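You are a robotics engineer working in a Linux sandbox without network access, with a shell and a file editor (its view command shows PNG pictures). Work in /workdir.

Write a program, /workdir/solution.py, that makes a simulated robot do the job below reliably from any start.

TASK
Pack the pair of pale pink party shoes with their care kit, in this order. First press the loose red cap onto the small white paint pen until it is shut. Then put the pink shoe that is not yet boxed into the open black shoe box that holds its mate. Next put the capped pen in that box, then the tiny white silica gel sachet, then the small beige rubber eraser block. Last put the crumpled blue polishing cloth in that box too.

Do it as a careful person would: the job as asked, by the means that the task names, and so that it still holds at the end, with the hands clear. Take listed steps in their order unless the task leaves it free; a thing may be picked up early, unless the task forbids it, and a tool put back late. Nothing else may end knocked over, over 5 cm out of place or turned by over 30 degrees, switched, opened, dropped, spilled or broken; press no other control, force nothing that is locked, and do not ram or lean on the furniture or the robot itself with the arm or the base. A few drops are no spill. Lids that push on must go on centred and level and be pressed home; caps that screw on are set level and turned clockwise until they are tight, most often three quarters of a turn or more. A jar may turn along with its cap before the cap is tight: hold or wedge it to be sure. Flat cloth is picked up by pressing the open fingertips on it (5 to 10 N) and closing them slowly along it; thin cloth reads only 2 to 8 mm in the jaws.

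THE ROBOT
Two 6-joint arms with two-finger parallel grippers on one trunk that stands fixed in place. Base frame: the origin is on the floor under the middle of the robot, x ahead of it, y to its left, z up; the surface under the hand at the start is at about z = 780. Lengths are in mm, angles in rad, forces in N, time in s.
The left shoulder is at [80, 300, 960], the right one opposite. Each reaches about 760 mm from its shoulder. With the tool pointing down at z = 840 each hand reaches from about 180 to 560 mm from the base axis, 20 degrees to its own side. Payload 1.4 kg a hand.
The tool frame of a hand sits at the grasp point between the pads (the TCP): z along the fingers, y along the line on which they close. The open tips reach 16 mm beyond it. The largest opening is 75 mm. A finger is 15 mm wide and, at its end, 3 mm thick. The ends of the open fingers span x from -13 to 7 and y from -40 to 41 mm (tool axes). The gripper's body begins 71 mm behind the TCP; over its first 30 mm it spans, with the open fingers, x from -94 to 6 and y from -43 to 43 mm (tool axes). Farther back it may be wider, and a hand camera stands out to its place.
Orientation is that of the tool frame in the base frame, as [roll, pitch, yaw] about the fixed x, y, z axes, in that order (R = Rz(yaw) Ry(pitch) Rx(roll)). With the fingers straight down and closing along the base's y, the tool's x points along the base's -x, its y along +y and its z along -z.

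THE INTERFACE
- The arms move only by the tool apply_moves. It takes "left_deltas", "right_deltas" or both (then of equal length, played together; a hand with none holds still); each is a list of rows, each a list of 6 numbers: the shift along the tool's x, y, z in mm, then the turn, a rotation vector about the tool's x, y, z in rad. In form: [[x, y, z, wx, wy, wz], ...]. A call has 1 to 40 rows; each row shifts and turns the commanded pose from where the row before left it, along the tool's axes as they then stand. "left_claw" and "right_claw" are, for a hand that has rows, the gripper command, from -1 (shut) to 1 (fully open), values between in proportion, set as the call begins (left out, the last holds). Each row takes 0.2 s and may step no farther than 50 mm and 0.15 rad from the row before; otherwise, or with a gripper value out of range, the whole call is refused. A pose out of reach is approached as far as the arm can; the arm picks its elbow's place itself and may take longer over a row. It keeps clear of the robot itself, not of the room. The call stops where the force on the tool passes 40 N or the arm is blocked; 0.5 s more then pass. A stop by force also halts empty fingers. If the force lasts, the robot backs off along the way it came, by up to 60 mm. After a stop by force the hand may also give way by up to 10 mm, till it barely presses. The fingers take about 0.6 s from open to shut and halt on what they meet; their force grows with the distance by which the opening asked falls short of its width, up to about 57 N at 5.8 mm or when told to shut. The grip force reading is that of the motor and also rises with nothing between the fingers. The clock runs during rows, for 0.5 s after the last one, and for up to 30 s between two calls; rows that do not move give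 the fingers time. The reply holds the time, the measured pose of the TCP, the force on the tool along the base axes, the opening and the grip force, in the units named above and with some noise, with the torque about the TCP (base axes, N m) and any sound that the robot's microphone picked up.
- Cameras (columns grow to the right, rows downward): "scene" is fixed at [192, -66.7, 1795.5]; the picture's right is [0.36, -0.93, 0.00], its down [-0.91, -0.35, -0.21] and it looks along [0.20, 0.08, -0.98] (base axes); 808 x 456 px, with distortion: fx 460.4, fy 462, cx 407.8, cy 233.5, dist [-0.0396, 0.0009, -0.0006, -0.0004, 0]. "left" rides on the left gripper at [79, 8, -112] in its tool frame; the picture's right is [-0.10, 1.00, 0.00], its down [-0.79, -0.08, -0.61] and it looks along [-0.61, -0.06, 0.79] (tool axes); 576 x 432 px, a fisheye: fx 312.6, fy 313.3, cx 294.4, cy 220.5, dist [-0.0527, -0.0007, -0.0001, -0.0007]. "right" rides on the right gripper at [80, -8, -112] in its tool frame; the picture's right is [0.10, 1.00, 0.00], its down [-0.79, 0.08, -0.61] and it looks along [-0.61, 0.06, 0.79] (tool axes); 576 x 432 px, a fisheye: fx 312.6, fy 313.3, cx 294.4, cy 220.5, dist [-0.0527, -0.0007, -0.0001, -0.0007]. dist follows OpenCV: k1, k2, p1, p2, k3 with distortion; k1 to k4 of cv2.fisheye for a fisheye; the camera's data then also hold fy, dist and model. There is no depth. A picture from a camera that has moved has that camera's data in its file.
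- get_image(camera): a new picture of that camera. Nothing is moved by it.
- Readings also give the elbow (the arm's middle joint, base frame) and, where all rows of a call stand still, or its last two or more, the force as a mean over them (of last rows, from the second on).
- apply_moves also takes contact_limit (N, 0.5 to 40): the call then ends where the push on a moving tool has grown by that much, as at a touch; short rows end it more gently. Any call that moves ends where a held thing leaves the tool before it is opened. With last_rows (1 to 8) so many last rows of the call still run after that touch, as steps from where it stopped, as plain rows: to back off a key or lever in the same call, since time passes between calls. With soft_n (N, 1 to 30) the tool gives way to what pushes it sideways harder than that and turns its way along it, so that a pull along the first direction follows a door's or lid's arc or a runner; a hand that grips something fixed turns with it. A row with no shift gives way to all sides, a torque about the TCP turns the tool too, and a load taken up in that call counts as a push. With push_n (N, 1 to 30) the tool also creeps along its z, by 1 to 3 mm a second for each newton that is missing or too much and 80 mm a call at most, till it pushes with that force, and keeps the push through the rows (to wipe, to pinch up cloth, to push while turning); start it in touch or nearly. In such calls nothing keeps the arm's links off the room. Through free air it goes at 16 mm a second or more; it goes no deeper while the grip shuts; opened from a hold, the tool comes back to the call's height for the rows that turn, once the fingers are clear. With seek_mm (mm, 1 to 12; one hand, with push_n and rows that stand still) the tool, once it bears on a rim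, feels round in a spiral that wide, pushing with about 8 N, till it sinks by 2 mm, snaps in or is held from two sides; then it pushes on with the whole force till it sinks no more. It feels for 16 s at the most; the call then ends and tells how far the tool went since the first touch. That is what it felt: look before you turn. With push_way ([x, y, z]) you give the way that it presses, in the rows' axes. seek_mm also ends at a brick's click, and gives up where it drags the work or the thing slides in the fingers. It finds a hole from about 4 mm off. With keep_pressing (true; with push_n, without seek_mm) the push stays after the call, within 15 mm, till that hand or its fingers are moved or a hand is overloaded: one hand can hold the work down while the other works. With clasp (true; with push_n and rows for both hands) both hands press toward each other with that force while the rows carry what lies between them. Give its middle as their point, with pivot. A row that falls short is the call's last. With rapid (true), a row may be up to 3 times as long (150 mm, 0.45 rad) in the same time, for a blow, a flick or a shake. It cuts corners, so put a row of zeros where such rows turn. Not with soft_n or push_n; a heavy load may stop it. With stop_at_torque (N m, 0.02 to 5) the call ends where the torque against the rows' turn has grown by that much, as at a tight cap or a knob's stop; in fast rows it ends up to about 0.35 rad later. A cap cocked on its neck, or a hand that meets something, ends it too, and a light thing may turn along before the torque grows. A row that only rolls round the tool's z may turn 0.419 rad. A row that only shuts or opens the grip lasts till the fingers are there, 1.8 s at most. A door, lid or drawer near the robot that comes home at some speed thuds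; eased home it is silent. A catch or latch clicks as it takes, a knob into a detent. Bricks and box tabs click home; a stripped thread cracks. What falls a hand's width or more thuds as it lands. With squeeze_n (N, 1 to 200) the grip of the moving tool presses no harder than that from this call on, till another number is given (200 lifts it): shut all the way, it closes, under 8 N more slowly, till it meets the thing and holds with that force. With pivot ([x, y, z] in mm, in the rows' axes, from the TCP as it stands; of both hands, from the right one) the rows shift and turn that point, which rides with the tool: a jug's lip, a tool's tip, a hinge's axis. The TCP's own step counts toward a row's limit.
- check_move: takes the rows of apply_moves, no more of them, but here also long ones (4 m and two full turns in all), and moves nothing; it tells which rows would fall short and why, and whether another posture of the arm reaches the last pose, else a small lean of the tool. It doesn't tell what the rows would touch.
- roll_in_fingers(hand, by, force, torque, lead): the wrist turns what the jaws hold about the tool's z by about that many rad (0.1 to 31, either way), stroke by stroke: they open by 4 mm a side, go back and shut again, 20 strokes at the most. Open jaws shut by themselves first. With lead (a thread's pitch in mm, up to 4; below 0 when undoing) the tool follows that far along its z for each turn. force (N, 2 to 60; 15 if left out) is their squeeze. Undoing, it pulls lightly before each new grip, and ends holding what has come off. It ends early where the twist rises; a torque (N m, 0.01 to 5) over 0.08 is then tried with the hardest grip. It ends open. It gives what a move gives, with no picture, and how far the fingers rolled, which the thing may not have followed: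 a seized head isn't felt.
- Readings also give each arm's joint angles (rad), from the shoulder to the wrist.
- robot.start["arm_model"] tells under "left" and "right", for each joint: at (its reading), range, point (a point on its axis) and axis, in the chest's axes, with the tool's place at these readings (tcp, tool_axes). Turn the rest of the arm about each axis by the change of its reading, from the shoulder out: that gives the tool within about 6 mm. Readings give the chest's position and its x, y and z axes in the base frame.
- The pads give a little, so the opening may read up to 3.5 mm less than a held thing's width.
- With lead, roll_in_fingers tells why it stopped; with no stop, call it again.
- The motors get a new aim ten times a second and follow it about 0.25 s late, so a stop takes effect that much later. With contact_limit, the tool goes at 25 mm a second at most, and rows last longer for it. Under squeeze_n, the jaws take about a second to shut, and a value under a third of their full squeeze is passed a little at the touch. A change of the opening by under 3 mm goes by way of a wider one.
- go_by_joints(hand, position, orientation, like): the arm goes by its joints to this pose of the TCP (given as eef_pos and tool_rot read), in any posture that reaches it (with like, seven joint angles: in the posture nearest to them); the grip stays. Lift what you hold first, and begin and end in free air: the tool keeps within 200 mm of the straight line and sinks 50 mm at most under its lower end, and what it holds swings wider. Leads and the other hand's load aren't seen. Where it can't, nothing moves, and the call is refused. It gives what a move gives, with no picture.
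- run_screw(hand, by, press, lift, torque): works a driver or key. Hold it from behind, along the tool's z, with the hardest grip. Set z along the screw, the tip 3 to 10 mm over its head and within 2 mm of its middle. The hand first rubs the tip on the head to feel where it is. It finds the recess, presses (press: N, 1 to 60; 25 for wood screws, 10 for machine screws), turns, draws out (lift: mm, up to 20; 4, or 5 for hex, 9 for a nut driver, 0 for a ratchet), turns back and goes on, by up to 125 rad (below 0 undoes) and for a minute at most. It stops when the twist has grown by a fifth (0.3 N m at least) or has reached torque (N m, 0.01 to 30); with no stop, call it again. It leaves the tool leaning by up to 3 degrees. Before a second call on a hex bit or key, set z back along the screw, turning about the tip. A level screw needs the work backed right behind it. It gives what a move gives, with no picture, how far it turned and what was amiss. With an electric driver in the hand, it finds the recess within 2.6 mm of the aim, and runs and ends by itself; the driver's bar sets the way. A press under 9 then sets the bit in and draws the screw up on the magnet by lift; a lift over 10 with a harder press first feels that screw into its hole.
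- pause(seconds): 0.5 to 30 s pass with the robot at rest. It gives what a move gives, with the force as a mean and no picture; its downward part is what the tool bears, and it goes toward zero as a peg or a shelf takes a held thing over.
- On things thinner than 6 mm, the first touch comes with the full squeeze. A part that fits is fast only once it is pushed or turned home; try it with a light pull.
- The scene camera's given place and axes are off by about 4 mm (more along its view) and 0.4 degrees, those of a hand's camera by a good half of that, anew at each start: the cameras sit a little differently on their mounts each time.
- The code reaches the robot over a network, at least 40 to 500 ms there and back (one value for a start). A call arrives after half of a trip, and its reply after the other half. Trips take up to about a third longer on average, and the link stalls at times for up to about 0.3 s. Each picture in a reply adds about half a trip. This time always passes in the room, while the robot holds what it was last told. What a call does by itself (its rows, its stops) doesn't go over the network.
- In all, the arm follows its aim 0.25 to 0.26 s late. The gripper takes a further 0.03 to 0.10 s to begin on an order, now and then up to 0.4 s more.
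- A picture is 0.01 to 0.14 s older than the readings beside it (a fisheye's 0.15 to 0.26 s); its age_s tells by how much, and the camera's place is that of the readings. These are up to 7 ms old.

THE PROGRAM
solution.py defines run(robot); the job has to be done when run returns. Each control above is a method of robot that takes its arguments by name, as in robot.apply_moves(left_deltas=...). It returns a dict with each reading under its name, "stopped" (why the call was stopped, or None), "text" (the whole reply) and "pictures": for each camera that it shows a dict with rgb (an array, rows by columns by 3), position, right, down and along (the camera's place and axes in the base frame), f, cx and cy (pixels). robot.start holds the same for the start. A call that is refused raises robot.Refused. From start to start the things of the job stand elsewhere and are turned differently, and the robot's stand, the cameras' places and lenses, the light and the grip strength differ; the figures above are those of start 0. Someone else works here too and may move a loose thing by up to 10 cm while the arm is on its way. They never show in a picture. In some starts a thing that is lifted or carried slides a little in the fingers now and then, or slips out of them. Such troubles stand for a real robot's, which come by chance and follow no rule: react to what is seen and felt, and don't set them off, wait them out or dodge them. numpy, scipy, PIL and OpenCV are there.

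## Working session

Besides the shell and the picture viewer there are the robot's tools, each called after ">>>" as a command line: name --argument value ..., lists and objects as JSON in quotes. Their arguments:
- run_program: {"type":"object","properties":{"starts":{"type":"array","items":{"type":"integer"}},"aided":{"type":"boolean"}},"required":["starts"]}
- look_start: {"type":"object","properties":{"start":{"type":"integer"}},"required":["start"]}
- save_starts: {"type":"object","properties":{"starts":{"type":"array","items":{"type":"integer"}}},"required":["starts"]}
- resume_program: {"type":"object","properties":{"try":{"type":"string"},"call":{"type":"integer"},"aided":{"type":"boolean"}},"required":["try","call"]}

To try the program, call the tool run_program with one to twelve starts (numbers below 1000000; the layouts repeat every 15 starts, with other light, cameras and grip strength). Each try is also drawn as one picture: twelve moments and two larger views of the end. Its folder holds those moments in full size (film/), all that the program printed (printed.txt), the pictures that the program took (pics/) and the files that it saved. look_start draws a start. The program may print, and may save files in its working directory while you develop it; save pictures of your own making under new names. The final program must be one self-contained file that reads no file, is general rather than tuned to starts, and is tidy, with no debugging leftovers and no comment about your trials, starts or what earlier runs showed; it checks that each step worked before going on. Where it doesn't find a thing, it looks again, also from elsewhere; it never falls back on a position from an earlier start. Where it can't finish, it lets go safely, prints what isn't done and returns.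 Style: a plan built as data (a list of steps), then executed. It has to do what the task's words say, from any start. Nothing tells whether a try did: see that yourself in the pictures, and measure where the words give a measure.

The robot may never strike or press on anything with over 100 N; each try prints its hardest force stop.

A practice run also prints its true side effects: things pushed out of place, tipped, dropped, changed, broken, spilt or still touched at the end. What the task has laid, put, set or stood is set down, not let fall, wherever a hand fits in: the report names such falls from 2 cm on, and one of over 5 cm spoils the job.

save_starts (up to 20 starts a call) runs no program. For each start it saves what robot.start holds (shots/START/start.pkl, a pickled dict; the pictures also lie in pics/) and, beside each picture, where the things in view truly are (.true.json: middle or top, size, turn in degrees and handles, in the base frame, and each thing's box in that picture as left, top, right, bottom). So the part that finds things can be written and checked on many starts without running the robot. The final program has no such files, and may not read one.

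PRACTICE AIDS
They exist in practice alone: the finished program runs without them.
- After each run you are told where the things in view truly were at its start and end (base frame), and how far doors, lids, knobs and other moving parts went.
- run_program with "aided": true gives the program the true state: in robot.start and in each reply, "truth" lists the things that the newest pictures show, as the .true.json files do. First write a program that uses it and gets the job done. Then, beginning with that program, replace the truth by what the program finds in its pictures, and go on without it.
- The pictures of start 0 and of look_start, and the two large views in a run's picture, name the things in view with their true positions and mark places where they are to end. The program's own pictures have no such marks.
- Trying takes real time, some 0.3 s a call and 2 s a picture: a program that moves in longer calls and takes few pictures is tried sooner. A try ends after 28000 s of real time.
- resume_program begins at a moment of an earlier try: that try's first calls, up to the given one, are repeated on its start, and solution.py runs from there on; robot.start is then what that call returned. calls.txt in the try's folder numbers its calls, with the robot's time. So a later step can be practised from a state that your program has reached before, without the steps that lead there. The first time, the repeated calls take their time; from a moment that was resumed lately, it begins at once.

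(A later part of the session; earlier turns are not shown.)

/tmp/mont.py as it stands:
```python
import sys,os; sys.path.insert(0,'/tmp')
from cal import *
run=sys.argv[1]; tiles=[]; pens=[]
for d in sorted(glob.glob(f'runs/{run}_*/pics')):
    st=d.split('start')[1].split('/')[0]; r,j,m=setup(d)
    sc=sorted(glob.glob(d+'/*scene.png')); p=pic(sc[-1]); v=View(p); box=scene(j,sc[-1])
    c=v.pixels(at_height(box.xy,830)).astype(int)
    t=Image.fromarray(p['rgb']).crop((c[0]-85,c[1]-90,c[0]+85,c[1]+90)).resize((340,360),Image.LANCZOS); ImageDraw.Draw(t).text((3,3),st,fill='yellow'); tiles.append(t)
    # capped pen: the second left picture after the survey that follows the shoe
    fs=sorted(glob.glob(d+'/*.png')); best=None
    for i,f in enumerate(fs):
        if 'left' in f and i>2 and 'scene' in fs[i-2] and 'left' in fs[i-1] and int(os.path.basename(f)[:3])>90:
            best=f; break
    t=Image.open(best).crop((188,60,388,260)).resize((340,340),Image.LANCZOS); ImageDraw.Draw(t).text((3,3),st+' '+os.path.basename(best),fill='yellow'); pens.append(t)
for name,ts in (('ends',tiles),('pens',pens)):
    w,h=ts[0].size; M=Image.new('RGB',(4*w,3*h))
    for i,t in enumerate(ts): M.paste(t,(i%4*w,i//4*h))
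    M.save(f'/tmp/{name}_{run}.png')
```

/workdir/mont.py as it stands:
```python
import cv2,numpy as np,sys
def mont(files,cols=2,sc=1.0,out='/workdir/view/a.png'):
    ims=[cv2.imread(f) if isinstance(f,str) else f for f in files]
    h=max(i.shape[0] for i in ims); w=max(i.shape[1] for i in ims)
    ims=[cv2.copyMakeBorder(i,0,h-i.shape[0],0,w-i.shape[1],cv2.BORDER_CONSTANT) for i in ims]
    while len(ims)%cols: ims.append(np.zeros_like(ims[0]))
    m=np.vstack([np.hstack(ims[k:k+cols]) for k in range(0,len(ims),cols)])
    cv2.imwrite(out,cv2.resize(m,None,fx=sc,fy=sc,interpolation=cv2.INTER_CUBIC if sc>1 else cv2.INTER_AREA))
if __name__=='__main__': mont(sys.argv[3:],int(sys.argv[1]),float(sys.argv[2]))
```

```bash
cd /workdir; sed -i "s/^    # capped pen.*/    if st=='7504': continue/" /tmp/mont.py; sed -i "s#M.save(f'/tmp/{name}_{run}.png')#M.resize((M.width*3//4,M.height*3//4),Image.LANCZOS).save(f'/tmp/{name}_{run}.png')#" /tmp/mont.py; OMP_NUM_THREADS=1 python3 /tmp/mont.py 054 && ls /tmp/*_054.png
```

```text
/tmp/ends_054.png
/tmp/pens_054.png
```

View /tmp/ends_054.png

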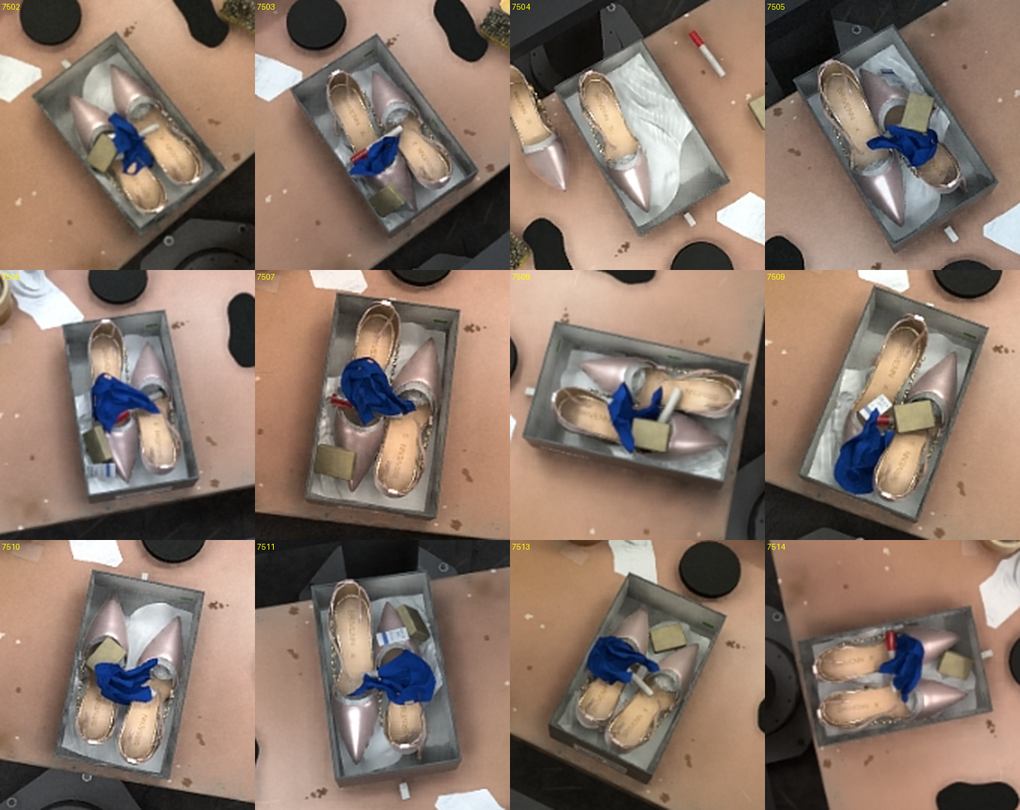

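View /tmp/pens_054.png

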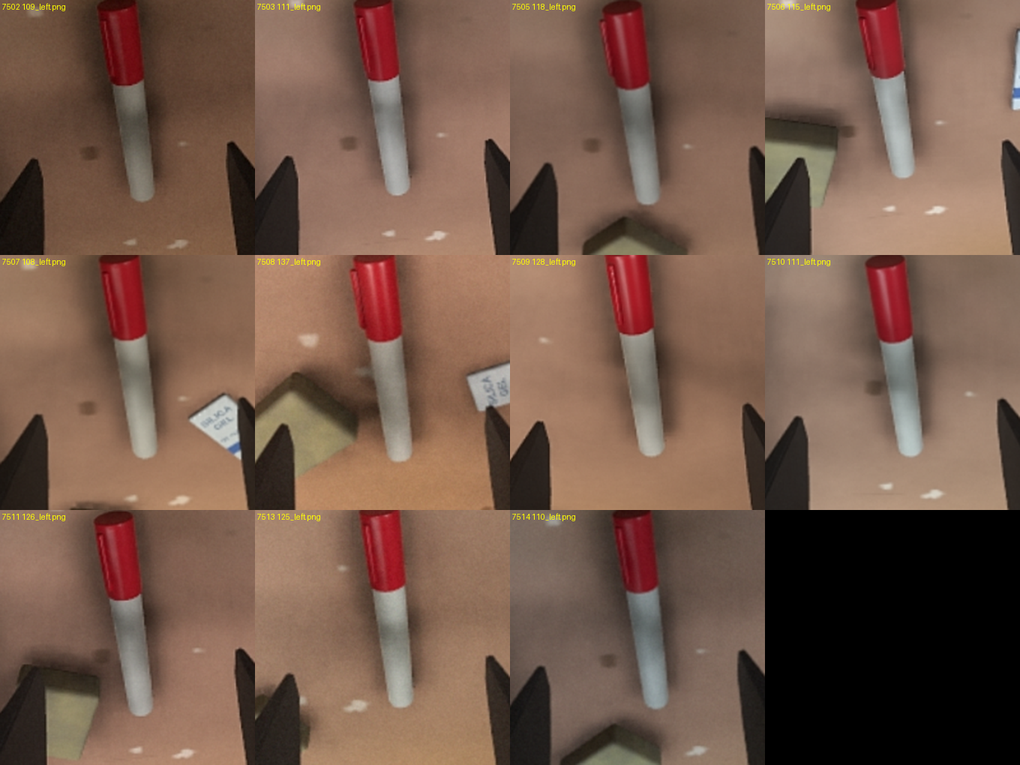

